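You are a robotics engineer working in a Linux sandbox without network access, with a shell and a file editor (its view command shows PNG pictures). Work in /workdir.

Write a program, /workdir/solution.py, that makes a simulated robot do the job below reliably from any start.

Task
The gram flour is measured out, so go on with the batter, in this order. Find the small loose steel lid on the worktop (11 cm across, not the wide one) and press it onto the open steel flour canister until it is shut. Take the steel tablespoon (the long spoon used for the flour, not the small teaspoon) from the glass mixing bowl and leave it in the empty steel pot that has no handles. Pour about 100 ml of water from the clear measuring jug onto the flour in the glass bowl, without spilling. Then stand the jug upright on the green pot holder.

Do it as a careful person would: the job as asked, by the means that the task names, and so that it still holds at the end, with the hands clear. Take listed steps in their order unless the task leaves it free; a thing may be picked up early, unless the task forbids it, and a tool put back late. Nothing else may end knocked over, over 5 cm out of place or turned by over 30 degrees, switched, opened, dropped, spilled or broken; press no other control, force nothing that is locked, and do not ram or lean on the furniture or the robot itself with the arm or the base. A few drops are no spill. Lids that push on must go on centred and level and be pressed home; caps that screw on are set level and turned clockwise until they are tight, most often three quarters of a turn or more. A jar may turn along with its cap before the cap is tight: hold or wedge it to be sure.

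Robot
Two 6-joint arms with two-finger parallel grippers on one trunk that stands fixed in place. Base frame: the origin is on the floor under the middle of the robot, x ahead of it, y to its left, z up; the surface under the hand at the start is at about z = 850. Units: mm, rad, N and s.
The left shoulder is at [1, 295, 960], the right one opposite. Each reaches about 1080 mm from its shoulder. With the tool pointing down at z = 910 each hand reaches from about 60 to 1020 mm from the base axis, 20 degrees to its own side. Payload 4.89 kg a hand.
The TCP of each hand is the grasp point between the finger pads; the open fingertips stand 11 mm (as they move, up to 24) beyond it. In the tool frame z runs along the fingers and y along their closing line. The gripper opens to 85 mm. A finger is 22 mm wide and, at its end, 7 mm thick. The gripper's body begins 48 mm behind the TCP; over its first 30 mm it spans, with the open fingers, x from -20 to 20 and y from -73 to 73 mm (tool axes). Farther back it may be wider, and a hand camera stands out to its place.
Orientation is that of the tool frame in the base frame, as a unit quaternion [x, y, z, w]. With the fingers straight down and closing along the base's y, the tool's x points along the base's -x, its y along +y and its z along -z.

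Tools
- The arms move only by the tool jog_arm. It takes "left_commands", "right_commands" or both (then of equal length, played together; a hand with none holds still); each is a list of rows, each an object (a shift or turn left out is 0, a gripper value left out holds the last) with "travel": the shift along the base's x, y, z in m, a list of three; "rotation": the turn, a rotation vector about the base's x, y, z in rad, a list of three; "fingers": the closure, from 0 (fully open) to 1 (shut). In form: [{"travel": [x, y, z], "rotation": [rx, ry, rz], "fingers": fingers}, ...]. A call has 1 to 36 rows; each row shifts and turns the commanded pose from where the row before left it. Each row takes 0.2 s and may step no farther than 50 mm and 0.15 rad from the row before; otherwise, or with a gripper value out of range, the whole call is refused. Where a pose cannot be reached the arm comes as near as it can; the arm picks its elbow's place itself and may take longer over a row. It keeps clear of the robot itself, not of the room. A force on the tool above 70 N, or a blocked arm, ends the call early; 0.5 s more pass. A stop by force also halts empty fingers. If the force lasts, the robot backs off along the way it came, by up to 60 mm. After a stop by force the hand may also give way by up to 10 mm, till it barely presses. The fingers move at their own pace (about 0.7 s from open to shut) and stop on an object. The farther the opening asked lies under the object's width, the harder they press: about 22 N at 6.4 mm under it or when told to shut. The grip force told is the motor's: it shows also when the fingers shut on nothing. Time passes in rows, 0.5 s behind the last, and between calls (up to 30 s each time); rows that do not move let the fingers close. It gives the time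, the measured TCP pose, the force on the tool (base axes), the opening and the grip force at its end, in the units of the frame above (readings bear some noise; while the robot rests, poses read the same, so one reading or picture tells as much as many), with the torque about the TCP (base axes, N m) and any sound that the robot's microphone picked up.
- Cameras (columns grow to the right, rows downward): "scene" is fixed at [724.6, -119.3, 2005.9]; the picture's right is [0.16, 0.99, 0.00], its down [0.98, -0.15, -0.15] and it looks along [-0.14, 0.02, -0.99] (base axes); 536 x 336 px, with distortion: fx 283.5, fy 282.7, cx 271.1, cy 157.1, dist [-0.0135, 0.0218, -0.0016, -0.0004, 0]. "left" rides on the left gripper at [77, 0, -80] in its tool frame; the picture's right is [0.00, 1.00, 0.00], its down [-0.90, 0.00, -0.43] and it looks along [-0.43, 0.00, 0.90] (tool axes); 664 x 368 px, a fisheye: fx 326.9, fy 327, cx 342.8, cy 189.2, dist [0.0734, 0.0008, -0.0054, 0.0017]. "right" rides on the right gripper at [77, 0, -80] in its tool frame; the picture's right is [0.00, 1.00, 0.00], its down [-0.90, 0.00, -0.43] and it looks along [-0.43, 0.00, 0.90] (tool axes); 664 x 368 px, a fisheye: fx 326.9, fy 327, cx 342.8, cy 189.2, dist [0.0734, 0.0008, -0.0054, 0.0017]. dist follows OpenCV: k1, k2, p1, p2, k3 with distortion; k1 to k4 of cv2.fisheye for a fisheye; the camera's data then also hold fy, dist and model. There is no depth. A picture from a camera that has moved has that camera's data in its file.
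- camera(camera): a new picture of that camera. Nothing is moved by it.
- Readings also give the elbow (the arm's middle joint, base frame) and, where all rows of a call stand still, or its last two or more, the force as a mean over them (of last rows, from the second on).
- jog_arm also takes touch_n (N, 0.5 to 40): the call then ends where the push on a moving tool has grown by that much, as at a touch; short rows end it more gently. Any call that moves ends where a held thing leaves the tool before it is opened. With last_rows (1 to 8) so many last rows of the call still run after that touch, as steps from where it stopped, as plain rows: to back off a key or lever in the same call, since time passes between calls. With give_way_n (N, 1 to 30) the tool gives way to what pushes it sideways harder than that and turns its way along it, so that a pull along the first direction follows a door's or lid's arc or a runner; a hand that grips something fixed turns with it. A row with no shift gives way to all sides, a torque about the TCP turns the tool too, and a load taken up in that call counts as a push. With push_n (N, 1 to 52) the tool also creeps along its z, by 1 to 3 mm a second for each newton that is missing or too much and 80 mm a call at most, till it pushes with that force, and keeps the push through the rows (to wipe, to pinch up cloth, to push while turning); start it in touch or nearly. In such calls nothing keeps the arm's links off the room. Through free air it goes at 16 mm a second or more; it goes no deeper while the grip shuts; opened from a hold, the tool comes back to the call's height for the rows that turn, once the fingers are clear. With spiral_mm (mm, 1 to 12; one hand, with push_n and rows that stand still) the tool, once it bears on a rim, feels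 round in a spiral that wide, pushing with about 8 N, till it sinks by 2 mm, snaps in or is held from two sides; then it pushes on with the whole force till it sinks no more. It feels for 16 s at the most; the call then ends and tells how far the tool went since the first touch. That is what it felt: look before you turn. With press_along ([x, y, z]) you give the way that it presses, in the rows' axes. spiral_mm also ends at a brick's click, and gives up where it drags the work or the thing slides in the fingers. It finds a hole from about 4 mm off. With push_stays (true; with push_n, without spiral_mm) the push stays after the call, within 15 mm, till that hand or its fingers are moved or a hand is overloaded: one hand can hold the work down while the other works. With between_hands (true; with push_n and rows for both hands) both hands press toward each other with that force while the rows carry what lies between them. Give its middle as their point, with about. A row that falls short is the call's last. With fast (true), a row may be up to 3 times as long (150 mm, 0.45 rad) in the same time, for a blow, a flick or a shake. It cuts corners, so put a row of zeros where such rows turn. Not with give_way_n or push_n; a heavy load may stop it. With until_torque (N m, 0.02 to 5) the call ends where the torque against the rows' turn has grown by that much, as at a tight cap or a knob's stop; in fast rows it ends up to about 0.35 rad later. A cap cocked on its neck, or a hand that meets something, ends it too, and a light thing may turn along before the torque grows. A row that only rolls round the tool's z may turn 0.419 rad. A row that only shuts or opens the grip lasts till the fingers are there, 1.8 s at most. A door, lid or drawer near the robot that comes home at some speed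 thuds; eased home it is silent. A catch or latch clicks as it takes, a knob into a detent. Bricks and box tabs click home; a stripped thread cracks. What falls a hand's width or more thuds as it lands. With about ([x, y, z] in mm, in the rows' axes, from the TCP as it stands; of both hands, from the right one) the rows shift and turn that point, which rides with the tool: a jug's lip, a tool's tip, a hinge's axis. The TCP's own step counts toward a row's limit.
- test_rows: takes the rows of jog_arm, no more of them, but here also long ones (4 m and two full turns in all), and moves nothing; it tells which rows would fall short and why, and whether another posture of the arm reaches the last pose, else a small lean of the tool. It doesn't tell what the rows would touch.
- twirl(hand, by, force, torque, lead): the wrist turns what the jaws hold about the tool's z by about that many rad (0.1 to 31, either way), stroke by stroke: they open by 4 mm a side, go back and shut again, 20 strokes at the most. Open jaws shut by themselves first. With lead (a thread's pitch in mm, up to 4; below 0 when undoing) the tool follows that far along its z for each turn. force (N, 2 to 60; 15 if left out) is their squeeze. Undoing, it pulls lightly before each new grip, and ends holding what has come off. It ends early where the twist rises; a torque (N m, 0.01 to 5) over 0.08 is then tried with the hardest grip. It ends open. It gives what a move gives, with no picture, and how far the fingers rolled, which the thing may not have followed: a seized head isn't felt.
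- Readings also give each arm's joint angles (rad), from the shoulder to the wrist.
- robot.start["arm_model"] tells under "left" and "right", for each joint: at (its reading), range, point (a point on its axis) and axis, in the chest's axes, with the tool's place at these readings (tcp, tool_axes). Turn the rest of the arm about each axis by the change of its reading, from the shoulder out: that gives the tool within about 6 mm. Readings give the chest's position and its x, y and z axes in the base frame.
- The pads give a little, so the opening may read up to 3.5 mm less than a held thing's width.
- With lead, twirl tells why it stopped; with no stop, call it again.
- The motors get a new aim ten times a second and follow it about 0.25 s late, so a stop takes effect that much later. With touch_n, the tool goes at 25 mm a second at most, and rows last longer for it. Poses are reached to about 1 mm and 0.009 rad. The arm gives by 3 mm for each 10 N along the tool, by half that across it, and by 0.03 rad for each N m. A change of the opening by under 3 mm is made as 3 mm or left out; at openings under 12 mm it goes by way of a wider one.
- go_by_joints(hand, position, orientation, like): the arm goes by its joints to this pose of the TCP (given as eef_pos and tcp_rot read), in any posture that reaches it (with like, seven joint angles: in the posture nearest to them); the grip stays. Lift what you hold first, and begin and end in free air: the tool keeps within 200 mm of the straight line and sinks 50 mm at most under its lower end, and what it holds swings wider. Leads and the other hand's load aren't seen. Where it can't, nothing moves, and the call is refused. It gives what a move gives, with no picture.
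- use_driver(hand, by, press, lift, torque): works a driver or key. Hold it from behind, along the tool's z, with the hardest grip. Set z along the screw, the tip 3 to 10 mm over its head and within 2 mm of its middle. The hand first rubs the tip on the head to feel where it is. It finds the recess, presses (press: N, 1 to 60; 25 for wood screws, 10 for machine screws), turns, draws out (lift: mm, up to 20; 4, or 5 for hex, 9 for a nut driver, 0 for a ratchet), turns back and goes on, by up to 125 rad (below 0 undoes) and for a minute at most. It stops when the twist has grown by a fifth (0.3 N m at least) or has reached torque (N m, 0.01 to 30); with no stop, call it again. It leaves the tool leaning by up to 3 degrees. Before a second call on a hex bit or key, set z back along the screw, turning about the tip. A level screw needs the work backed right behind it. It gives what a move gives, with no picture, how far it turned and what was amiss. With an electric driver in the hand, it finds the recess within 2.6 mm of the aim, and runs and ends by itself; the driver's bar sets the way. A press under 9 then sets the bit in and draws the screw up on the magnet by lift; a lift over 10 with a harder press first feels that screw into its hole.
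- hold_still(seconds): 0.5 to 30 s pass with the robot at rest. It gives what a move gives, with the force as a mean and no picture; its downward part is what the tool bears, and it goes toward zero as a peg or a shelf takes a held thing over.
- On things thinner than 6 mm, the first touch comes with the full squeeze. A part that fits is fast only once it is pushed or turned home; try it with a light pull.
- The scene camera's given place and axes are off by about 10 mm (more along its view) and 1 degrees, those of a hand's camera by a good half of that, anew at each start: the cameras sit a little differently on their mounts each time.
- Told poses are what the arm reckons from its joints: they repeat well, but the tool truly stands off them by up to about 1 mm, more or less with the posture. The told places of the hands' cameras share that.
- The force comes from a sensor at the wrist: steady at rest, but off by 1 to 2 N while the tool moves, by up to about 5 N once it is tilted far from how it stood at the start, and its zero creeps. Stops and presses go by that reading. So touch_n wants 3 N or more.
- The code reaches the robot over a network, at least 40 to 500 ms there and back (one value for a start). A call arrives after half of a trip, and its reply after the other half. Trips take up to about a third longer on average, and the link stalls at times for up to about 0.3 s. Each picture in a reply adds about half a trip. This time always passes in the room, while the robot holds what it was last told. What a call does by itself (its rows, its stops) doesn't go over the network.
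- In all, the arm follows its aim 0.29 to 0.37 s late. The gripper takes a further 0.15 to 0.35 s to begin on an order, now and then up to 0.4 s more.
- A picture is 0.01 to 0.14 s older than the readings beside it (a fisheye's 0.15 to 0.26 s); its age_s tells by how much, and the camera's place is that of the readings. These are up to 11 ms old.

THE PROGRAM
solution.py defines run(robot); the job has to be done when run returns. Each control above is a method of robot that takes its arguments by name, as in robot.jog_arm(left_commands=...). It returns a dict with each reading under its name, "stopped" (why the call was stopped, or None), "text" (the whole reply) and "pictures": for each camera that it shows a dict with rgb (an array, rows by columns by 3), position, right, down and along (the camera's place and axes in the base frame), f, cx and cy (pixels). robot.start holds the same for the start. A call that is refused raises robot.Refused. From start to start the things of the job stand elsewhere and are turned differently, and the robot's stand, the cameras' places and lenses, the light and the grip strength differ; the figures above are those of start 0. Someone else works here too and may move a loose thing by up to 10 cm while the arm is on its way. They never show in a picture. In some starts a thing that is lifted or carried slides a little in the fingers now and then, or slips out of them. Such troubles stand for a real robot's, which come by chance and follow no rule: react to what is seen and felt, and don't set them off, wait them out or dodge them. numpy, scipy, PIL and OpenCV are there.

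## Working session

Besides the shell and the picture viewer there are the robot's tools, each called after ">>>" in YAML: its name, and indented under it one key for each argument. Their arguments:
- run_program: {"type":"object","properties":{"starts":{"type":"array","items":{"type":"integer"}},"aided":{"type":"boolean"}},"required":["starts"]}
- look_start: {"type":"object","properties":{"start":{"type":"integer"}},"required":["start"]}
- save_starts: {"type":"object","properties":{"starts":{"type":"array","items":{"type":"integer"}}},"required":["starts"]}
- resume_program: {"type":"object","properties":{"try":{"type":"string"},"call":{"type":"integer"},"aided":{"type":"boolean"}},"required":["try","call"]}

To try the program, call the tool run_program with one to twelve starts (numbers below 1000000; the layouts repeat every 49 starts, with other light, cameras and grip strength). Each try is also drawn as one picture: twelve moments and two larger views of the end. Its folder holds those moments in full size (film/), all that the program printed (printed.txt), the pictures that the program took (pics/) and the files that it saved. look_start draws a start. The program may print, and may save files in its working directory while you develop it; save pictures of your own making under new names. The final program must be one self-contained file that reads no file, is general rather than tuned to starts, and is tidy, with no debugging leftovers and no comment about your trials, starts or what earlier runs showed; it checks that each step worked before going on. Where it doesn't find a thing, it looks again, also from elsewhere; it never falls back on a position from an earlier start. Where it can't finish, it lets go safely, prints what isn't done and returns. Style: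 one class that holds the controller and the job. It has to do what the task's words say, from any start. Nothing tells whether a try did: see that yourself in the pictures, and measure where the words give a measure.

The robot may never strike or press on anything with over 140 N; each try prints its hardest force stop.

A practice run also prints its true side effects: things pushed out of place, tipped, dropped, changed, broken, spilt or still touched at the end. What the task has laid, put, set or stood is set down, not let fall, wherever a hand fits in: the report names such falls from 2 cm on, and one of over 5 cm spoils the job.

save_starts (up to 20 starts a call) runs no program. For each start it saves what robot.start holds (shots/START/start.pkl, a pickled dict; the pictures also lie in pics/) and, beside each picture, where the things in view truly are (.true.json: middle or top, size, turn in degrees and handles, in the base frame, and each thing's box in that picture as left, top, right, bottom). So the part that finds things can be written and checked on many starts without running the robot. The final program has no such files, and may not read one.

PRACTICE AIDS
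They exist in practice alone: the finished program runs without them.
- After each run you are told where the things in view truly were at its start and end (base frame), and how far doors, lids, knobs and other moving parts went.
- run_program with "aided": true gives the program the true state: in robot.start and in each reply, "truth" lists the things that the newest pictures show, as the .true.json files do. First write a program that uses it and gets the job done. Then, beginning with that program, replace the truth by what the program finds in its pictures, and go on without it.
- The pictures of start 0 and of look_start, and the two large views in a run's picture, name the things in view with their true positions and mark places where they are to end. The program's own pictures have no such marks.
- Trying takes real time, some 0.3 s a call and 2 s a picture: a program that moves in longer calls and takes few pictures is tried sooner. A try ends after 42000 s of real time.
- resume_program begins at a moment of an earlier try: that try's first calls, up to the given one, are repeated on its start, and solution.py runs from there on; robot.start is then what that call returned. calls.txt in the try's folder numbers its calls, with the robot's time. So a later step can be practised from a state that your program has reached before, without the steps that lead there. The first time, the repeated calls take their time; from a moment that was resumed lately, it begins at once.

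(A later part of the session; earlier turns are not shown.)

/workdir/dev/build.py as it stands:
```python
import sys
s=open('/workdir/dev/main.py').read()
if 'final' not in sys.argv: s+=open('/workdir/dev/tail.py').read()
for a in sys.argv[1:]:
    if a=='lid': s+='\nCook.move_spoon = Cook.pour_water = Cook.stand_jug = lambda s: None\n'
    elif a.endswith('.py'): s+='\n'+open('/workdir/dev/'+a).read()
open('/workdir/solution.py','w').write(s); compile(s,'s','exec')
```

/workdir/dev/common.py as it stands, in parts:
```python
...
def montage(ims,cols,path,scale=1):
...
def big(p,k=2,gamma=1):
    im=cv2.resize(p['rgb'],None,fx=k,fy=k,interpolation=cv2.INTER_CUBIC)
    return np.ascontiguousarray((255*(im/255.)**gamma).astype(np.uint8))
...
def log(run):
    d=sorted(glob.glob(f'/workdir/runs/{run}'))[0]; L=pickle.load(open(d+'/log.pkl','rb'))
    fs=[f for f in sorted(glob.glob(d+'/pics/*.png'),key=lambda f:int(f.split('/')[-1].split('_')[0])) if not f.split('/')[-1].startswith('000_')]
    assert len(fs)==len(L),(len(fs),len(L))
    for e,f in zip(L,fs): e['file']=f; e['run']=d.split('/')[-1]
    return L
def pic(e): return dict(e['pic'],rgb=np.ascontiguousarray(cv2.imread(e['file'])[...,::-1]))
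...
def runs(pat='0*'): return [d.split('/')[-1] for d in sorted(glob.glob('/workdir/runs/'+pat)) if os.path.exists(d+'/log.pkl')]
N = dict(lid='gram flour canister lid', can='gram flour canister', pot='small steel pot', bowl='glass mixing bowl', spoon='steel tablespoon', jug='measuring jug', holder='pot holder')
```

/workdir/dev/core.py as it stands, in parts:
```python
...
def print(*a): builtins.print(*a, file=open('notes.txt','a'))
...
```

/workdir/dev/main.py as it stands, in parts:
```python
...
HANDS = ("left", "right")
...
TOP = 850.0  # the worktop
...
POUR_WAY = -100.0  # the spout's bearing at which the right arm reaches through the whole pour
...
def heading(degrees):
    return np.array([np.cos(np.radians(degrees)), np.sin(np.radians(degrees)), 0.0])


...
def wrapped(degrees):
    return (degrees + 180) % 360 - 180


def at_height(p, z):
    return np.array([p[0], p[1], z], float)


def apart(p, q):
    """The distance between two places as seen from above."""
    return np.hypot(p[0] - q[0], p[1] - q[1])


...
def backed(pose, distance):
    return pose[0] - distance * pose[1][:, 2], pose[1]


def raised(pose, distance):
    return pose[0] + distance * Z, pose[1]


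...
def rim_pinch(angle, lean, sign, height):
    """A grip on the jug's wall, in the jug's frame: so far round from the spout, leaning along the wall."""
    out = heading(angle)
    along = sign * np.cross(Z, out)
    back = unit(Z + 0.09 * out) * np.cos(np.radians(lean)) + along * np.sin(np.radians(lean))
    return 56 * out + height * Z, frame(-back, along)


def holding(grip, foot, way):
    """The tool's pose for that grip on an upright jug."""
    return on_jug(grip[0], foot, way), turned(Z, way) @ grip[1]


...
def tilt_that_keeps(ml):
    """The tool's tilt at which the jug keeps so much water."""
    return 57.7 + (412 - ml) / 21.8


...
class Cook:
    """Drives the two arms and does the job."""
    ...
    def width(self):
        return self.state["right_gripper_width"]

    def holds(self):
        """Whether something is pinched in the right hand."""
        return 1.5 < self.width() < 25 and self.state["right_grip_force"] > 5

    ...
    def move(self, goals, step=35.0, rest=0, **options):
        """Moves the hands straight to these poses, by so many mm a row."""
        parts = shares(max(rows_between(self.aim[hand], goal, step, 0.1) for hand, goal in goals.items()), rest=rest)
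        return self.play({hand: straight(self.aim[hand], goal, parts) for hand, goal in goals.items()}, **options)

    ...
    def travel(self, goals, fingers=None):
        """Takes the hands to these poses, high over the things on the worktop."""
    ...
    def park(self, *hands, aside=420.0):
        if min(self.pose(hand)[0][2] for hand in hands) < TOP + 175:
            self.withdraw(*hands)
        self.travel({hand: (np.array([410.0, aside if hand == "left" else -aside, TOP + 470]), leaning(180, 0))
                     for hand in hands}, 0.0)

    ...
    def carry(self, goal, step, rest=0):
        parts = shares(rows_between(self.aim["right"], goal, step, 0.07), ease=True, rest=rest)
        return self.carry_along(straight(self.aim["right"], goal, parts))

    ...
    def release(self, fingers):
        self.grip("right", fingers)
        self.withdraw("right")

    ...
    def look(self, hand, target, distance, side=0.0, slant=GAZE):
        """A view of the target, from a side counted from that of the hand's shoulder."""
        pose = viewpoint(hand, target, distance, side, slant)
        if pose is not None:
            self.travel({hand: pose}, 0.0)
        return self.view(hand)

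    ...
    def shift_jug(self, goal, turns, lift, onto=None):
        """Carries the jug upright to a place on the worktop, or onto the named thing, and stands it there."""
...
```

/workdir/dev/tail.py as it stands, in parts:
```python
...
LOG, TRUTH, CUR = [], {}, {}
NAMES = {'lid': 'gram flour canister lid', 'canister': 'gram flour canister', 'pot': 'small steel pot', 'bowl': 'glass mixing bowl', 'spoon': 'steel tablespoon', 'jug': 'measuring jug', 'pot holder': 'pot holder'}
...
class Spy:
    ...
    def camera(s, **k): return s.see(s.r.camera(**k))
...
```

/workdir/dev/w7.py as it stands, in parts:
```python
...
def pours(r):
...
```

>>> run_program:
  starts: [502,506,539,540,541,542,545,547,558,559,561,562]
  aided: true

```text
start 502: the program ran to its end; ended at 511 s after 234 calls; force stops 0; side effects: none; picture: runs/043_start502/film.png
truly, at the start (base frame, mm): gram flour canister middle [340.0, 124.0, 912.0], turned -35.0 degrees; steel tablespoon middle [868.0, -117.0, 905.0], turned -152.0 degrees; small steel pot middle [430.0, -60.0, 894.0], turned -90.0 degrees; measuring jug middle [716.0, -306.0, 922.0], turned -15.0 degrees; glass mixing bowl middle [902.0, -81.0, 890.0], turned -90.0 degrees; pot holder middle [367.0, -268.0, 856.0], turned -11.0 degrees; ladle middle [600.0, -50.0, 894.0], turned -86.0 degrees; gram flour canister lid middle [440.0, 310.0, 859.0], turned -90.0 degrees; chopped onion bowl middle [700.0, 150.0, 868.0], turned -90.0 degrees; spice box lid middle [645.0, 360.0, 857.0], turned -90.0 degrees; chopped coriander bowl middle [705.0, -40.0, 868.0], turned -90.0 degrees; chopped green chilli bowl middle [695.0, 55.0, 868.0], turned -90.0 degrees
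truly, at the end (base frame, mm): gram flour canister middle [336.0, 132.0, 912.0], turned -34.0 degrees; steel tablespoon middle [406.0, -75.0, 904.0], turned -150.0 degrees; small steel pot middle [430.0, -60.0, 894.0], turned -90.0 degrees; measuring jug middle [367.0, -266.0, 933.0], turned 72.0 degrees; glass mixing bowl middle [902.0, -81.0, 890.0], turned -90.0 degrees; pot holder middle [367.0, -268.0, 856.0], turned -11.0 degrees
truly, parts that move: kitchen scale tare button slides from 0 (shut) to 2 (open) mm: -0 at the start, -0 to -0 on the way, -0 at the end; top brown cabinet drawer slides from 0 (shut) to 575 (open) mm: 0 at the start, 0 to 0 on the way, 0 at the end; big burner knob turns from 0 (shut) to 170 (open) degrees: 0 at the start, 0 to 0 on the way, 0 at the end; pot cupboard drawer slides from 0 (shut) to 575 (open) mm: 0 at the start, 0 to 0 on the way, 0 at the end
Poured about 108 ml.

start 506: the program ran to its end; ended at 602 s after 272 calls; force stops 0; side effects: none; picture: runs/043_start506/film.png
truly, at the start (base frame, mm): gram flour canister middle [447.0, 164.0, 912.0], turned -122.0 degrees; steel tablespoon middle [968.0, -117.0, 905.0], turned -152.0 degrees; small steel pot middle [450.0, -87.0, 894.0], turned -165.0 degrees; measuring jug middle [815.0, -265.0, 922.0], turned -125.0 degrees; glass mixing bowl middle [1002.0, -81.0, 890.0], turned -90.0 degrees; pot holder middle [481.0, -292.0, 856.0], turned -90.0 degrees; gram flour canister lid middle [540.0, 310.0, 859.0], turned -90.0 degrees
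truly, at the end (base frame, mm): gram flour canister middle [442.0, 170.0, 912.0], turned -119.0 degrees; steel tablespoon middle [428.0, -106.0, 904.0], turned -140.0 degrees; small steel pot middle [450.0, -88.0, 894.0], turned -166.0 degrees; measuring jug middle [472.0, -279.0, 933.0], turned 78.0 degrees; glass mixing bowl middle [1002.0, -81.0, 890.0], turned -90.0 degrees; pot holder middle [481.0, -292.0, 856.0], turned -90.0 degrees; gram flour canister lid middle [442.0, 170.0, 970.0], turned -91.0 degrees
truly, parts that move: kitchen scale tare button slides from 0 (shut) to 2 (open) mm: -0 at the start, -0 to -0 on the way, -0 at the end; top brown cabinet drawer slides from 0 (shut) to 575 (open) mm: 0 at the start, 0 to 0 on the way, 0 at the end; big burner knob turns from 0 (shut) to 170 (open) degrees: 0 at the start, 0 to 0 on the way, 0 at the end; pot cupboard drawer slides from 0 (shut) to 575 (open) mm: 0 at the start, 0 to 0 on the way, 0 at the end
Poured about 122 ml.

start 539: the program ran to its end; ended at 424 s after 234 calls; force stops 0; side effects: none; picture: runs/043_start539/film.png
truly, at the start (base frame, mm): gram flour canister middle [438.0, 126.0, 912.0], turned -104.0 degrees; steel tablespoon middle [918.0, -167.0, 905.0], turned -152.0 degrees; small steel pot middle [473.0, -79.0, 894.0], turned 4.0 degrees; measuring jug middle [846.0, -336.0, 922.0], turned 173.0 degrees; glass mixing bowl middle [952.0, -131.0, 890.0], turned -90.0 degrees; pot holder middle [429.0, -349.0, 856.0], turned 54.0 degrees; ladle middle [650.0, -100.0, 894.0], turned -86.0 degrees; gram flour canister lid middle [490.0, 260.0, 859.0], turned -90.0 degrees
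truly, at the end (base frame, mm): gram flour canister middle [428.0, 129.0, 912.0], turned -106.0 degrees; steel tablespoon middle [452.0, -98.0, 904.0], turned -141.0 degrees; small steel pot middle [473.0, -79.0, 894.0], turned 4.0 degrees; measuring jug middle [440.0, -346.0, 933.0], turned 80.0 degrees; glass mixing bowl middle [952.0, -131.0, 890.0], turned -90.0 degrees; pot holder middle [429.0, -349.0, 856.0], turned 54.0 degrees
truly, parts that move: kitchen scale tare button slides from 0 (shut) to 2 (open) mm: -0 at the start, -0 to -0 on the way, -0 at the end; top brown cabinet drawer slides from 0 (shut) to 575 (open) mm: 0 at the start, 0 to 0 on the way, 0 at the end; second brown cabinet drawer slides from 0 (shut) to 575 (open) mm: 0 at the start, 0 to 0 on the way, 0 at the end; pot cupboard drawer slides from 0 (shut) to 575 (open) mm: 0 at the start, 0 to 0 on the way, 0 at the end; big burner knob turns from 0 (shut) to 170 (open) degrees: 0 at the start, 0 to 0 on the way, 0 at the end
Poured about 104 ml.

start 540: the program ran to its end; ended at 538 s after 301 calls; force stops 0; side effects: none; picture: runs/043_start540/film.png
truly, at the start (base frame, mm): gram flour canister middle [397.0, 199.0, 912.0], turned -19.0 degrees; steel tablespoon middle [918.0, -67.0, 905.0], turned -152.0 degrees; small steel pot middle [424.0, 7.0, 894.0], turned 45.0 degrees; measuring jug middle [845.0, -246.0, 922.0], turned 24.0 degrees; glass mixing bowl middle [952.0, -31.0, 890.0], turned -90.0 degrees; pot holder middle [425.0, -315.0, 856.0], turned 169.0 degrees; ladle middle [650.0, 0.0, 894.0], turned -86.0 degrees; gram flour canister lid middle [490.0, 360.0, 859.0], turned -90.0 degrees
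truly, at the end (base frame, mm): gram flour canister middle [394.0, 208.0, 912.0], turned -23.0 degrees; steel tablespoon middle [405.0, -15.0, 904.0], turned -129.0 degrees; small steel pot middle [424.0, 7.0, 894.0], turned 45.0 degrees; measuring jug middle [428.0, -290.0, 933.0], turned 78.0 degrees; glass mixing bowl middle [952.0, -31.0, 890.0], turned -90.0 degrees; pot holder middle [424.0, -315.0, 856.0], turned 169.0 degrees; gram flour canister lid middle [394.0, 208.0, 970.0], turned -89.0 degrees
truly, parts that move: kitchen scale tare button slides from 0 (shut) to 2 (open) mm: -0 at the start, -0 to -0 on the way, -0 at the end; top brown cabinet drawer slides from 0 (shut) to 575 (open) mm: 0 at the start, 0 to 0 on the way, 0 at the end; big burner knob turns from 0 (shut) to 170 (open) degrees: 0 at the start, 0 to 0 on the way, 0 at the end; pot cupboard drawer slides from 0 (shut) to 575 (open) mm: 0 at the start, 0 to 0 on the way, 0 at the end
Poured about 89 ml.

start 541: the program ran to its end; ended at 492 s after 234 calls; force stops 0; side effects: none; picture: runs/043_start541/film.png
truly, at the start (base frame, mm): gram flour canister middle [502.0, 66.0, 912.0], turned -92.0 degrees; steel tablespoon middle [918.0, -167.0, 905.0], turned -152.0 degrees; small steel pot middle [442.0, -174.0, 894.0], turned 176.0 degrees; measuring jug middle [765.0, -315.0, 922.0], turned -125.0 degrees; glass mixing bowl middle [952.0, -131.0, 890.0], turned -90.0 degrees; pot holder middle [464.0, -391.0, 856.0], turned -81.0 degrees; gram flour canister lid middle [490.0, 260.0, 859.0], turned -90.0 degrees; ladle middle [650.0, -100.0, 894.0], turned -86.0 degrees
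truly, at the end (base frame, mm): gram flour canister middle [497.0, 73.0, 912.0], turned -90.0 degrees; steel tablespoon middle [418.0, -189.0, 904.0], turned -150.0 degrees; small steel pot middle [442.0, -174.0, 894.0], turned 176.0 degrees; measuring jug middle [455.0, -381.0, 933.0], turned 76.0 degrees; glass mixing bowl middle [952.0, -131.0, 890.0], turned -90.0 degrees; pot holder middle [464.0, -392.0, 856.0], turned -81.0 degrees
truly, parts that move: kitchen scale tare button slides from 0 (shut) to 2 (open) mm: -0 at the start, -0 to -0 on the way, -0 at the end; big burner knob turns from 0 (shut) to 170 (open) degrees: 0 at the start, 0 to 0 on the way, 0 at the end; pot cupboard drawer slides from 0 (shut) to 575 (open) mm: 0 at the start, 0 to 0 on the way, 0 at the end
Poured about 106 ml.

start 542: the program ran to its end; ended at 538 s after 235 calls; force stops 0; side effects: none; picture: runs/043_start542/film.png
truly, at the start (base frame, mm): gram flour canister middle [419.0, 155.0, 912.0], turned 129.0 degrees; steel tablespoon middle [918.0, -117.0, 905.0], turned -152.0 degrees; small steel pot middle [441.0, -63.0, 894.0], turned -150.0 degrees; measuring jug middle [860.0, -293.0, 922.0], turned 84.0 degrees; glass mixing bowl middle [952.0, -81.0, 890.0], turned -90.0 degrees; pot holder middle [429.0, -364.0, 856.0], turned 48.0 degrees; gram flour canister lid middle [490.0, 310.0, 859.0], turned -90.0 degrees; ladle middle [650.0, -50.0, 894.0], turned -86.0 degrees; chopped onion bowl middle [750.0, 150.0, 868.0], turned -90.0 degrees; chopped green chilli bowl middle [745.0, 55.0, 868.0], turned -90.0 degrees; spice box lid middle [695.0, 360.0, 857.0], turned -90.0 degrees; chopped coriander bowl middle [755.0,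 -40.0, 868.0], turned -90.0 degrees; teaspoon middle [500.0, 500.0, 857.0], turned -90.0 degrees
truly, at the end (base frame, mm): gram flour canister middle [413.0, 162.0, 912.0], turned 132.0 degrees; steel tablespoon middle [420.0, -82.0, 904.0], turned -140.0 degrees; small steel pot middle [441.0, -63.0, 894.0], turned -150.0 degrees; measuring jug middle [440.0, -360.0, 933.0], turned 76.0 degrees; glass mixing bowl middle [952.0, -81.0, 890.0], turned -90.0 degrees; pot holder middle [429.0, -364.0, 856.0], turned 48.0 degrees; gram flour canister lid middle [413.0, 162.0, 970.0], turned -89.0 degrees
truly, parts that move: kitchen scale tare button slides from 0 (shut) to 2 (open) mm: -0 at the start, -0 to -0 on the way, -0 at the end; top brown cabinet drawer slides from 0 (shut) to 575 (open) mm: 0 at the start, 0 to 0 on the way, 0 at the end; second brown cabinet drawer slides from 0 (shut) to 575 (open) mm: 0 at the start, 0 to 0 on the way, 0 at the end; big burner knob turns from 0 (shut) to 170 (open) degrees: 0 at the start, 0 to 0 on the way, 0 at the end; pot cupboard drawer slides from 0 (shut) to 575 (open) mm: 0 at the start, 0 to 0 on the way, 0 at the end
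Poured about 104 ml.

start 545: the program ran to its end; ended at 481 s after 236 calls; force stops 0; side effects: none; picture: runs/043_start545/film.png
truly, at the start (base frame, mm): gram flour canister middle [422.0, 172.0, 912.0], turned 6.0 degrees; steel tablespoon middle [868.0, -117.0, 905.0], turned -152.0 degrees; small steel pot middle [420.0, -103.0, 894.0], turned -176.0 degrees; measuring jug middle [821.0, -301.0, 922.0], turned -14.0 degrees; glass mixing bowl middle [902.0, -81.0, 890.0], turned -90.0 degrees; pot holder middle [378.0, -385.0, 856.0], turned 137.0 degrees; gram flour canister lid middle [440.0, 310.0, 859.0], turned -90.0 degrees; chopped onion bowl middle [700.0, 150.0, 868.0], turned -90.0 degrees; chopped green chilli bowl middle [695.0, 55.0, 868.0], turned -90.0 degrees; ladle middle [600.0, -50.0, 894.0], turned -86.0 degrees; chopped coriander bowl middle [705.0, -40.0, 868.0], turned -90.0 degrees
truly, at the end (base frame, mm): gram flour canister middle [413.0, 175.0, 912.0], turned 8.0 degrees; steel tablespoon middle [397.0, -122.0, 904.0], turned -141.0 degrees; small steel pot middle [419.0, -104.0, 894.0], turned -176.0 degrees; measuring jug middle [389.0, -365.0, 933.0], turned 74.0 degrees; glass mixing bowl middle [902.0, -81.0, 890.0], turned -90.0 degrees; pot holder middle [377.0, -385.0, 856.0], turned 137.0 degrees; gram flour canister lid middle [413.0, 175.0, 970.0], turned -92.0 degrees
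truly, parts that move: kitchen scale tare button slides from 0 (shut) to 2 (open) mm: -0 at the start, -0 to -0 on the way, -0 at the end; top brown cabinet drawer slides from 0 (shut) to 575 (open) mm: 0 at the start, 0 to 0 on the way, 0 at the end; big burner knob turns from 0 (shut) to 170 (open) degrees: 0 at the start, 0 to 0 on the way, 0 at the end; pot cupboard drawer slides from 0 (shut) to 575 (open) mm: 0 at the start, 0 to 0 on the way, 0 at the end
Poured about 104 ml.

start 547: the program ran to its end; ended at 434 s after 240 calls; force stops 0; side effects: none; picture: runs/043_start547/film.png
truly, at the start (base frame, mm): gram flour canister middle [464.0, 168.0, 912.0], turned -19.0 degrees; steel tablespoon middle [968.0, -117.0, 905.0], turned -152.0 degrees; small steel pot middle [459.0, -42.0, 894.0], turned 113.0 degrees; measuring jug middle [986.0, -306.0, 922.0], turned -163.0 degrees; glass mixing bowl middle [1002.0, -81.0, 890.0], turned -90.0 degrees; pot holder middle [513.0, -364.0, 856.0], turned -138.0 degrees; gram flour canister lid middle [540.0, 310.0, 859.0], turned -90.0 degrees
truly, at the end (base frame, mm): gram flour canister middle [457.0, 174.0, 912.0], turned -21.0 degrees; steel tablespoon middle [437.0, -61.0, 904.0], turned -142.0 degrees; small steel pot middle [459.0, -42.0, 894.0], turned 113.0 degrees; measuring jug middle [507.0, -342.0, 933.0], turned 79.0 degrees; glass mixing bowl middle [1002.0, -81.0, 890.0], turned -90.0 degrees; pot holder middle [513.0, -364.0, 856.0], turned -138.0 degrees; gram flour canister lid middle [457.0, 174.0, 970.0], turned -92.0 degrees
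truly, parts that move: kitchen scale tare button slides from 0 (shut) to 2 (open) mm: -0 at the start, -0 to -0 on the way, -0 at the end; top brown cabinet drawer slides from 0 (shut) to 575 (open) mm: 0 at the start, 0 to 0 on the way, 0 at the end; big burner knob turns from 0 (shut) to 170 (open) degrees: 0 at the start, 0 to 0 on the way, 0 at the end; pot cupboard drawer slides from 0 (shut) to 575 (open) mm: 0 at the start, 0 to 0 on the way, 0 at the end
Poured about 110 ml.

start 558: the program ran to its end; ended at 518 s after 274 calls; force stops 0; side effects: none; picture: runs/043_start558/film.png
truly, at the start (base frame, mm): gram flour canister middle [401.0, 116.0, 912.0], turned 169.0 degrees; steel tablespoon middle [918.0, -167.0, 905.0], turned -152.0 degrees; small steel pot middle [480.0, -110.0, 894.0], turned -90.0 degrees; measuring jug middle [711.0, -369.0, 922.0], turned 175.0 degrees; glass mixing bowl middle [952.0, -131.0, 890.0], turned -90.0 degrees; pot holder middle [443.0, -342.0, 856.0], turned -17.0 degrees; gram flour canister lid middle [490.0, 260.0, 859.0], turned -90.0 degrees; ladle middle [650.0, -100.0, 894.0], turned -86.0 degrees; spice box lid middle [695.0, 310.0, 857.0], turned -90.0 degrees; chopped onion bowl middle [750.0, 100.0, 868.0], turned -90.0 degrees; teaspoon middle [500.0, 450.0, 857.0], turned -90.0 degrees; chopped coriander bowl middle [755.0, -90.0, 868.0], turned -90.0 degrees; chopped green chilli bowl middle [745.0, 5.0, 868.0], turned -90.0 degrees
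truly, at the end (base frame, mm): gram flour canister middle [394.0, 123.0, 912.0], turned 169.0 degrees; steel tablespoon middle [458.0, -128.0, 904.0], turned -142.0 degrees; small steel pot middle [480.0, -110.0, 894.0], turned -90.0 degrees; measuring jug middle [441.0, -340.0, 933.0], turned 89.0 degrees; glass mixing bowl middle [952.0, -131.0, 890.0], turned -90.0 degrees; pot holder middle [443.0, -342.0, 856.0], turned -17.0 degrees
truly, parts that move: kitchen scale tare button slides from 0 (shut) to 2 (open) mm: -0 at the start, -0 to -0 on the way, -0 at the end; top brown cabinet drawer slides from 0 (shut) to 575 (open) mm: 0 at the start, 0 to 0 on the way, 0 at the end; big burner knob turns from 0 (shut) to 170 (open) degrees: 0 at the start, 0 to 0 on the way, 0 at the end; pot cupboard drawer slides from 0 (shut) to 575 (open) mm: 0 at the start, 0 to 0 on the way, 0 at the end
Poured about 107 ml.

start 559: the program ran to its end; ended at 497 s after 261 calls; force stops 0; side effects: none; picture: runs/043_start559/film.png
truly, at the start (base frame, mm): gram flour canister middle [417.0, 146.0, 912.0], turned -85.0 degrees; steel tablespoon middle [868.0, -117.0, 905.0], turned -152.0 degrees; small steel pot middle [355.0, -97.0, 894.0], turned 73.0 degrees; measuring jug middle [715.0, -265.0, 922.0], turned -125.0 degrees; glass mixing bowl middle [902.0, -81.0, 890.0], turned -90.0 degrees; pot holder middle [383.0, -342.0, 856.0], turned -67.0 degrees; gram flour canister lid middle [440.0, 310.0, 859.0], turned -90.0 degrees; chopped onion bowl middle [700.0, 150.0, 868.0], turned -90.0 degrees; chopped green chilli bowl middle [695.0, 55.0, 868.0], turned -90.0 degrees; ladle middle [600.0, -50.0, 894.0], turned -86.0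 degrees; spice box lid middle [645.0, 360.0, 857.0], turned -90.0 degrees; chopped coriander bowl middle [705.0, -40.0, 868.0], turned -90.0 degrees; big burner knob middle [556.0, -590.0, 906.0], turned to 0.0 degrees (shut 0.0, open 170.0); teaspoon middle [450.0, 500.0, 857.0], turned -90.0 degrees; coriander powder cup middle [822.0, 313.0, 868.0], turned -90.0 degrees; steel kadai pan middle [745.0, -590.0, 1036.0], turned -65.0 degrees
truly, at the end (base frame, mm): gram flour canister middle [409.0, 151.0, 912.0], turned -90.0 degrees; steel tablespoon middle [337.0, -120.0, 904.0], turned -131.0 degrees; small steel pot middle [354.0, -98.0, 894.0], turned 73.0 degrees; measuring jug middle [375.0, -333.0, 933.0], turned 80.0 degrees; glass mixing bowl middle [902.0, -81.0, 890.0], turned -90.0 degrees; pot holder middle [384.0, -343.0, 856.0], turned -67.0 degrees; gram flour canister lid middle [409.0, 151.0, 970.0], turned -91.0 degrees
truly, parts that move: big burner knob turns from 0 (shut) to 170 (open) degrees: 0 at the start, 0 to 0 on the way, 0 at the end; kitchen scale tare button slides from 0 (shut) to 2 (open) mm: -0 at the start, -0 to -0 on the way, -0 at the end; top brown cabinet drawer slides from 0 (shut) to 575 (open) mm: 0 at the start, 0 to 0 on the way, 0 at the end; pot cupboard drawer slides from 0 (shut) to 575 (open) mm: 0 at the start, 0 to 0 on the way, 0 at the end
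Poured about 98 ml.

start 561: the program ran to its end; ended at 419 s after 234 calls; force stops 0; side effects: none; picture: runs/043_start561/film.png
truly, at the start (base frame, mm): gram flour canister middle [397.0, 145.0, 912.0], turned 153.0 degrees; steel tablespoon middle [918.0, -117.0, 905.0], turned -152.0 degrees; small steel pot middle [480.0, -60.0, 894.0], turned -90.0 degrees; measuring jug middle [718.0, -307.0, 922.0], turned 0.0 degrees; glass mixing bowl middle [952.0, -81.0, 890.0], turned -90.0 degrees; pot holder middle [424.0, -286.0, 856.0], turned 24.0 degrees; ladle middle [650.0, -50.0, 894.0], turned -86.0 degrees; gram flour canister lid middle [490.0, 310.0, 859.0], turned -90.0 degrees; chopped coriander bowl middle [755.0, -40.0, 868.0], turned -90.0 degrees; big burner knob middle [606.0, -590.0, 906.0], turned to 0.0 degrees (shut 0.0, open 170.0); chopped onion bowl middle [750.0, 150.0, 868.0], turned -90.0 degrees; chopped green chilli bowl middle [745.0, 55.0, 868.0], turned -90.0 degrees
truly, at the end (base frame, mm): gram flour canister middle [395.0, 155.0, 912.0], turned 155.0 degrees; steel tablespoon middle [459.0, -79.0, 904.0], turned -142.0 degrees; small steel pot middle [480.0, -60.0, 894.0], turned -90.0 degrees; measuring jug middle [432.0, -285.0, 933.0], turned 78.0 degrees; glass mixing bowl middle [952.0, -81.0, 890.0], turned -90.0 degrees; pot holder middle [424.0, -286.0, 856.0], turned 24.0 degrees; gram flour canister lid middle [395.0, 155.0, 970.0], turned -91.0 degrees
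truly, parts that move: big burner knob turns from 0 (shut) to 170 (open) degrees: 0 at the start, 0 to 0 on the way, 0 at the end; kitchen scale tare button slides from 0 (shut) to 2 (open) mm: -0 at the start, -0 to -0 on the way, -0 at the end; top brown cabinet drawer slides from 0 (shut) to 575 (open) mm: 0 at the start, 0 to 0 on the way, 0 at the end; pot cupboard drawer slides from 0 (shut) to 575 (open) mm: 0 at the start, 0 to 0 on the way, 0 at the end
Poured about 99 ml.

start 562: the program ran to its end; ended at 556 s after 310 calls; force stops 0; side effects: spilled 6 ml or g; something was spilt; picture: runs/043_start562/film.png
truly, at the start (base frame, mm): gram flour canister middle [378.0, 117.0, 912.0], turned 13.0 degrees; steel tablespoon middle [918.0, -167.0, 905.0], turned -152.0 degrees; small steel pot middle [430.0, -123.0, 894.0], turned 168.0 degrees; measuring jug middle [752.0, -361.0, 922.0], turned -168.0 degrees; glass mixing bowl middle [952.0, -131.0, 890.0], turned -90.0 degrees; pot holder middle [433.0, -402.0, 856.0], turned -5.0 degrees; gram flour canister lid middle [490.0, 260.0, 859.0], turned -90.0 degrees; chopped onion bowl middle [750.0, 100.0, 868.0], turned -90.0 degrees; chopped green chilli bowl middle [745.0, 5.0, 868.0], turned -90.0 degrees; ladle middle [650.0, -100.0, 894.0], turned -86.0 degrees
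truly, at the end (base frame, mm): gram flour canister middle [375.0, 125.0, 912.0], turned 13.0 degrees; steel tablespoon middle [407.0, -141.0, 905.0], turned -139.0 degrees; small steel pot middle [430.0, -123.0, 894.0], turned 169.0 degrees; measuring jug middle [433.0, -403.0, 933.0], turned 81.0 degrees; glass mixing bowl middle [957.0, -129.0, 890.0], turned -91.0 degrees; pot holder middle [433.0, -402.0, 856.0], turned -5.0 degrees
truly, parts that move: kitchen scale tare button slides from 0 (shut) to 2 (open) mm: -0 at the start, -0 to -0 on the way, -0 at the end; top brown cabinet drawer slides from 0 (shut) to 575 (open) mm: 0 at the start, 0 to 0 on the way, 0 at the end; big burner knob turns from 0 (shut) to 170 (open) degrees: 0 at the start, 0 to 0 on the way, 0 at the end; pot cupboard drawer slides from 0 (shut) to 575 (open) mm: 0 at the start, 0 to 0 on the way, 0 at the end
Poured about 99 ml.
```

```bash
cd /workdir/runs; for s in 562 506 540 558; do echo "== $s"; sed -n '/water_in_jug/,$p' 043_start$s/notes.txt | grep -E "water_in|> pour|STOP|TEXT|MOVED|SHORT|= False" | cut -c1-140; done; echo; grep "pour/" 043_start562/held.txt | cut -c1-6,30-150 | head -16;  echo; grep "pour/" 043_start506/held.txt | cut -c1-6,30-150 | head -24
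```

```text
== 562
  252   water_in_jug #48  = 432.32   
  295   water_in_jug #54  = 426.87   
  341 > pour #55 ([ 952. -130.  850.] 61.36) = False T[816, -299, 922] y84 t0 w32.0 
  354   water_in_jug #62  = 428.17   
  366 STOP pour_water/pour/carry_jug/carry/carry_along stopped in row 13 (right hand): the held thing left the tool;  z 1320.2 1066.7 w0.0
  369 MOVED glass mixing bowl [953.0, -131.0, 891.0] [957.0, -129.0, 890.0]
  372 > pour #63 ([ 951.8 -130.2  850. ] 61.36) = False T[834, -223, 922] y77 t0 w32.0 
  385   water_in_jug #70  = 418.88   
  421   water_in_jug #76  = 421.04   
  480 > pour #78 ([ 956.9 -127.6  850. ] 61.36) = False T[815, -301, 922] y83 t0 w32.8 
  494   water_in_jug #85  = 333.78   
== 506
  306   water_in_jug #48  = 357.60   
  362   water_in_jug #54  = 356.68   
  430 > pour #56 ([1000.3  -81.6  850. ] 64.78) = False T[856, -259, 922] y75 t0 w32.0 
  448   water_in_jug #63  = 272.15   
  516 > pour #65 ([1000.2  -81.8  850. ] 64.78) = True T[860, -257, 922] y75 t0 w32.0 
  528   water_in_jug #70  = 235.15   
== 540
  243   water_in_jug #48  = 470.44   
  281   water_in_jug #54  = 469.78   
  325 > pour #55 ([950.3 -32.2 850. ] 59.61) = False T[816, -199, 922] y81 t0 w31.9 
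  338   water_in_jug #62  = 469.74   
  394 > pour #64 ([950.9 -31.9 850. ] 59.61) = False T[816, -199, 922] y79 t0 w32.9 
  407   water_in_jug #71  = 397.22   
  463 > pour #73 ([950.3 -32.1 850. ] 59.61) = False T[816, -200, 922] y77 t0 w32.9 
  476   water_in_jug #80  = 381.36   
== 558
  259   water_in_jug #48  = 340.80   
  300   water_in_jug #54  = 339.31   
  366 > pour #56 ([ 953.1 -131.3  850. ] 65.55) = False T[820, -298, 922] y87 t0 w32.0 
  380   water_in_jug #63  = 263.75   
  442 > pour #65 ([ 953.  -131.6  850. ] 65.55) = False T[825, -295, 922] y89 t0 w32.0 
  456   water_in_jug #72  = 233.59   

  307 g/grip [ 784.9 -267.8  967.3] w 8.3 F [-2.9 -0.7  0.3] T [0.29, 0.37, 0.05]
  311 carry/carry_along [ 784.9 -267.7 1081.9] w 7.2 F [-0.7 -0.2 -6.3] T [0.32, 0.01, 0.03]
  318 carry/carry_along [ 879.9    3.1 1110.9] w 6.5 F [-1.2 -0.6 -6.1] T [0.17, 0.03, 0.0]
  324 arry_along [ 785.1 -267.5 1116.9] w 6.5 F [-0.7 -0.4 -5.8] T [0.33, 0.06, 0.06]
  336 own [ 784.6 -267.8  972.6] w 6.5 F [-0.6  0.1 -4.2] T [0.31, 0.12, 0.05]
  337 own [ 784.8 -267.7  972.5] w 6.5 F [-1.4 -0.3 -4.9] T [0.22, 0.06, 0.02]
  366 g/grip [ 795.3 -259.7  966.8] w 8.6 F [-0.2 -0.7  1.6] T [0.25, 0.06, 0.08]
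  433 g/grip [ 790. -265.  968.] w 7.9 F [-0.9  0.1  2.4] T [0.31, 0.07, 0.07]
  437 carry/carry_along [ 790.9 -265.5 1082. ] w 7.2 F [-0.7 -0.5 -6.1] T [0.37, 0.0, 0.06]
  444 carry/carry_along [ 884.7    6.2 1110.5] w 7.2 F [-0.8 -0.7 -5.9] T [0.18, 0.05, 0.05]
  446 carry/carry_along [ 918.5   -1.3 1088.6] w 7.2 F [-1.1  0.  -5.8] T [0.04, 0.06, -0.05]
  448 carry/carry_along [ 941.6  -12.1 1072.8] w 7.2 F [-0.6 -0.4 -6. ] T [0.02, 0.11, 0.0]
  458 long [ 938.7  -28.7 1070.7] w 7.2 F [-0.4 -0.7 -5.6] T [0.02, 0.09, 0.06]
  459 arry_along [ 941.9  -11.8 1072.8] w 7.2 F [-0.5 -1.1 -5.8] T [0.13, 0.02, 0.07]
  461 arry_along [ 918.8   -1.  1088.8] w 7.2 F [-0.8 -0.6 -4.9] T [0.08, 0.08, 0.03]
  462 arry_along [ 884.7    6.8 1111. ] w 7.2 F [-0.7 -0.3 -5.1] T [0.14, 0.04, 0.01]

  376 g/grip [ 835.  -219.1  967.4] w 8.0 F [-2.3 -0.2  2.1] T [0.25, -0.2, 0.04]
  380 carry/carry_along [ 835.1 -218.7 1081.8] w 8.0 F [-2.1 -0.6 -4.6] T [0.36, -0.19, 0.05]
  387 carry/carry_along [ 927.    52.4 1110.8] w 8.0 F [-2.4  0.  -4.7] T [0.11, -0.14, -0.12]
  390 carry/carry_along [ 961.1   45.4 1088. ] w 7.6 F [-2.2  0.2 -4.1] T [0.01, 0.0, -0.14]
  393 carry/carry_along [ 983.8   34.9 1072.3] w 7.6 F [-2.3  0.5 -4.3] T [-0.06, 0.05, -0.22]
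  404 long [ 980.8   11.3 1071.3] w 7.6 F [-1.9  1.2 -3.9] T [-0.08, 0.11, -0.26]
  406 arry_along [ 984.6   34.5 1072.9] w 7.6 F [-1.9  0.6 -3.5] T [-0.05, 0.03, -0.19]
  408 arry_along [ 961.6   45.3 1087.9] w 7.6 F [-2.3 -0.2 -3.3] T [0.04, -0.01, -0.14]
  410 arry_along [ 927.6   53.5 1110.9] w 7.6 F [-1.7  0.2 -3.9] T [0.09, -0.06, -0.1]
  417 arry_along [ 835.9 -217.9 1081.7] w 7.6 F [-2.5 -0.2 -4. ] T [0.26, -0.23, 0.03]
  419 arry_along [ 835.7 -217.8 1011.8] w 7.6 F [-2.5 -0.8 -3.1] T [0.33, -0.17, 0.08]
  424 own [ 835.9 -218.   969.7] w 7.6 F [-2.9 -0.4 -1.4] T [0.22, -0.22, 0.03]
  425 own [ 835.7 -217.6  969.6] w 7.6 F [-2.3 -0.1 -1.9] T [0.29, -0.22, 0.05]
  462 g/grip [ 840.5 -218.6  967.1] w 8.0 F [-1.7 -0.8  2.7] T [0.21, -0.11, 0.07]
  466 carry/carry_along [ 841.  -218.2 1081.3] w 8.0 F [-2.2 -0.3 -4.2] T [0.27, -0.25, 0.03]
  473 carry/carry_along [ 928.2   52.3 1110.4] w 8.0 F [-2.1  0.  -4. ] T [0.12, -0.1, -0.1]
  476 carry/carry_along [ 961.7   44.9 1088.1] w 8.0 F [-2.6  0.3 -3.5] T [0.0, -0.06, -0.2]
  478 carry/carry_along [ 984.7   34.1 1071.6] w 8.0 F [-2.1  0.7 -3.6] T [-0.06, 0.02, -0.23]
  490 long [ 981.3    9.3 1070.1] w 8.0 F [-2.2  0.6 -3.3] T [-0.07, 0.11, -0.26]
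  492 arry_along [ 985.2   34.8 1072.2] w 8.0 F [-2.   0.4 -3.3] T [-0.02, 0.01, -0.19]
  494 arry_along [ 962.    45.5 1088.2] w 8.0 F [-1.7  0.6 -3.5] T [0.01, -0.03, -0.16]
  496 arry_along [ 928.6   53.1 1110.2] w 8.0 F [-2.3 -0.3 -3.4] T [0.13, -0.11, -0.09]
  503 arry_along [ 841.3 -218.5 1081.6] w 7.6 F [-2.7 -0.3 -3.3] T [0.26, -0.24, 0.05]
  506 arry_along [ 841.5 -218.1 1011.5] w 7.6 F [-2.3 -0.5 -3.6] T [0.28, -0.22, 0.06]
```

```bash
cd /workdir/dev; python3 - <<'EOF'
from common import *
import main as m
ims=[]
for r in ('043_start539','043_start506','043_start540','041_start501'):
    L=log(r); e=[e for e in L if e['tag']=='pour_water/pour'][-1]; ims.append(big(pic(e),1,0.7)); print(r,e['read']['right_gripper_width'],e['truth'][N['jug']]['tilt'])
montage(ims,2,'/tmp/a.png')
EOF
```

```text
043_start539 8.1 26
043_start506 8.0 26
043_start540 8.0 27
041_start501 6.9 29
```

View /tmp/a.png

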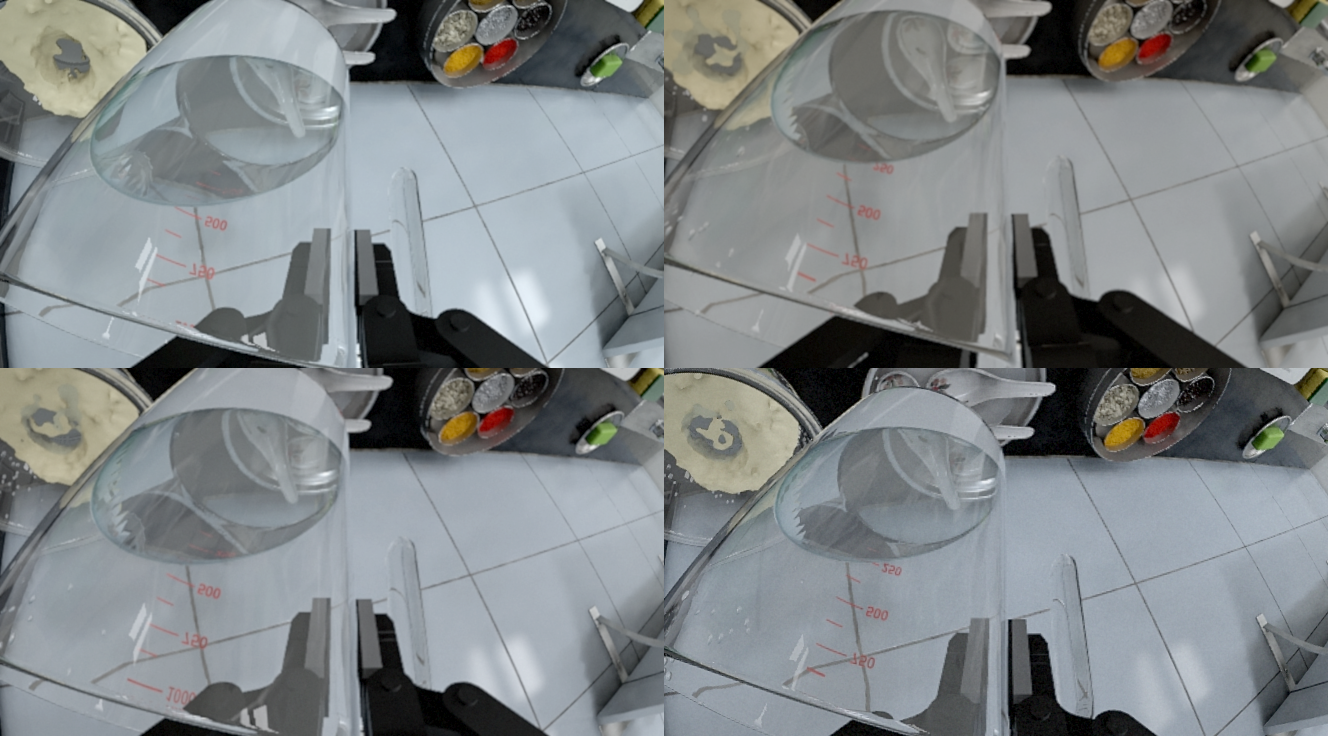

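```bash
cd /workdir/dev; python3 - <<'EOF'
from w7 import *
for r in runs('043*'):
    for p in pours(r):
        sl=p['w0']-p['W'][-2]; t=p['tilt']+1.6*(sl>0.25)-((0.45+1.5*sl) if sl>0.15 else 0)
        print(r[9:],'%3.0f>%3.0f slack %.1f extra %+.1f dz %.0f'%(p['before'],p['after'],sl,m.tilt_that_keeps(p['after'])-t,p['z']-p['z0']),end=' | ')
EOF
cat > x10.py <<'EOF'
# lift trials: how far does the jug slide in each grip?
def work(self):
    def out(*a): builtins.print(*a, file=open('trials.txt', 'a'))
    def jug():
        self.robot.camera(camera='right'); t = TRUTH[NAMES['jug']]; return np.array(t['centre'], float), t['yaw'], t['tilt']
    def sync():
        c, yaw, tilt = jug(); self.spout = wrapped(yaw + 180); self.at['jug'] = at_height(c - 13.7 * heading(yaw), TOP); return tilt
    self.park(*HANDS)
    for n in ('bowl', 'pot'): self.at[n] = np.array([952., -81, TOP]) if n == 'bowl' else np.array([450., -50, TOP])
    self.look('right', np.array([820., -230, 900]), 340); self.at['bowl'] = at_height(TRUTH[NAMES['bowl']]['centre'], TOP); sync()
    def take(grip):
        pose = holding(grip, self.at['jug'], self.spout)
        self.travel({'right': backed(pose, 80)}, 0.56); self.move({'right': pose}, step=10, rest=1); self.grip('right', 1.0); self.pinch = self.width(); return self.holds()
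    self.take_jug = take
    stand = self.at['bowl'] + [-170, -190, 0]
    grips = [rim_pinch(-153, 28, 1, 117), rim_pinch(-140, 0, 1, 110)]
    for k in range(8):
        if abs(wrapped(POUR_WAY - self.spout)) > 15 or apart(self.at['jug'], stand) > 30:
            turn = wrapped(POUR_WAY - self.spout); self.shift_jug(stand, (turn, turn - np.copysign(360, turn)), 28)
            if sync() > 10: return
        grip = grips[k % 2]; take(grip)
        for j in range(5):
            pose = holding(grip, self.at['jug'], self.spout); w = [self.width()]; c0 = jug()[0] - self.pose('right')[0]; txt = ''
            for goal, step in ((raised(pose, 115), 12), ((pose[0] + [-20, 60, 115], pose[1]), 12), (raised(pose, 115), 12)):
                ok = self.carry(goal, step); w.append(self.width())
                if not ok: txt += ' LOST z%.0f' % (self.pose('right')[0][2] - pose[0][2]); break
            c, yaw, tilt = jug(); d = c - self.pose('right')[0] - c0
            out(k, j, 'lean' if k % 2 == 0 else 'vert', 'w', *w, 'd', d.round().astype(int), 'tilt', tilt, 'g%.0f' % self.state['right_grip_force'], txt)
            if not ok: break
            self.carry(raised(pose, -d[2] + 0.5), 12, rest=1)
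            self.grip('right', 0.58)
            if sync() > 10: return
            if j < 4: self.move({'right': holding(grip, self.at['jug'], self.spout)}, step=4, rest=1); self.grip('right', 1.0)
        self.release(0.58); self.look('right', self.at['jug'] + 60 * Z, 340)
        if sync() > 10: out('TIPPED'); return
Cook.work = work
EOF
python3 build.py x10.py
```

```text
502 450>342 slack 0.0 extra +0.4 dz 0 | 506 357>272 slack 0.4 extra +0.4 dz 2 | 506 272>235 slack 0.0 extra +1.0 dz 2 | 539 450>350 slack 0.0 extra +0.2 dz 0 | 540 470>397 slack 0.4 extra -0.2 dz 0 | 540 397>381 slack 0.4 extra +0.5 dz -0 | 541 427>320 slack 0.0 extra +0.3 dz 0 | 542 440>338 slack 0.0 extra +0.2 dz 0 | 545 428>328 slack 0.0 extra +0.2 dz -0 | 547 447>337 slack 0.0 extra +0.4 dz 0 | 558 339>264 slack 1.0 extra +0.9 dz 6 | 558 264>234 slack 0.5 extra +1.5 dz 1 | 559 370>272 slack 0.0 extra -0.1 dz 0 | 561 465>369 slack 0.0 extra -0.1 dz -0 | 562 421>334 slack 0.7 extra +1.4 dz 2 | 
```

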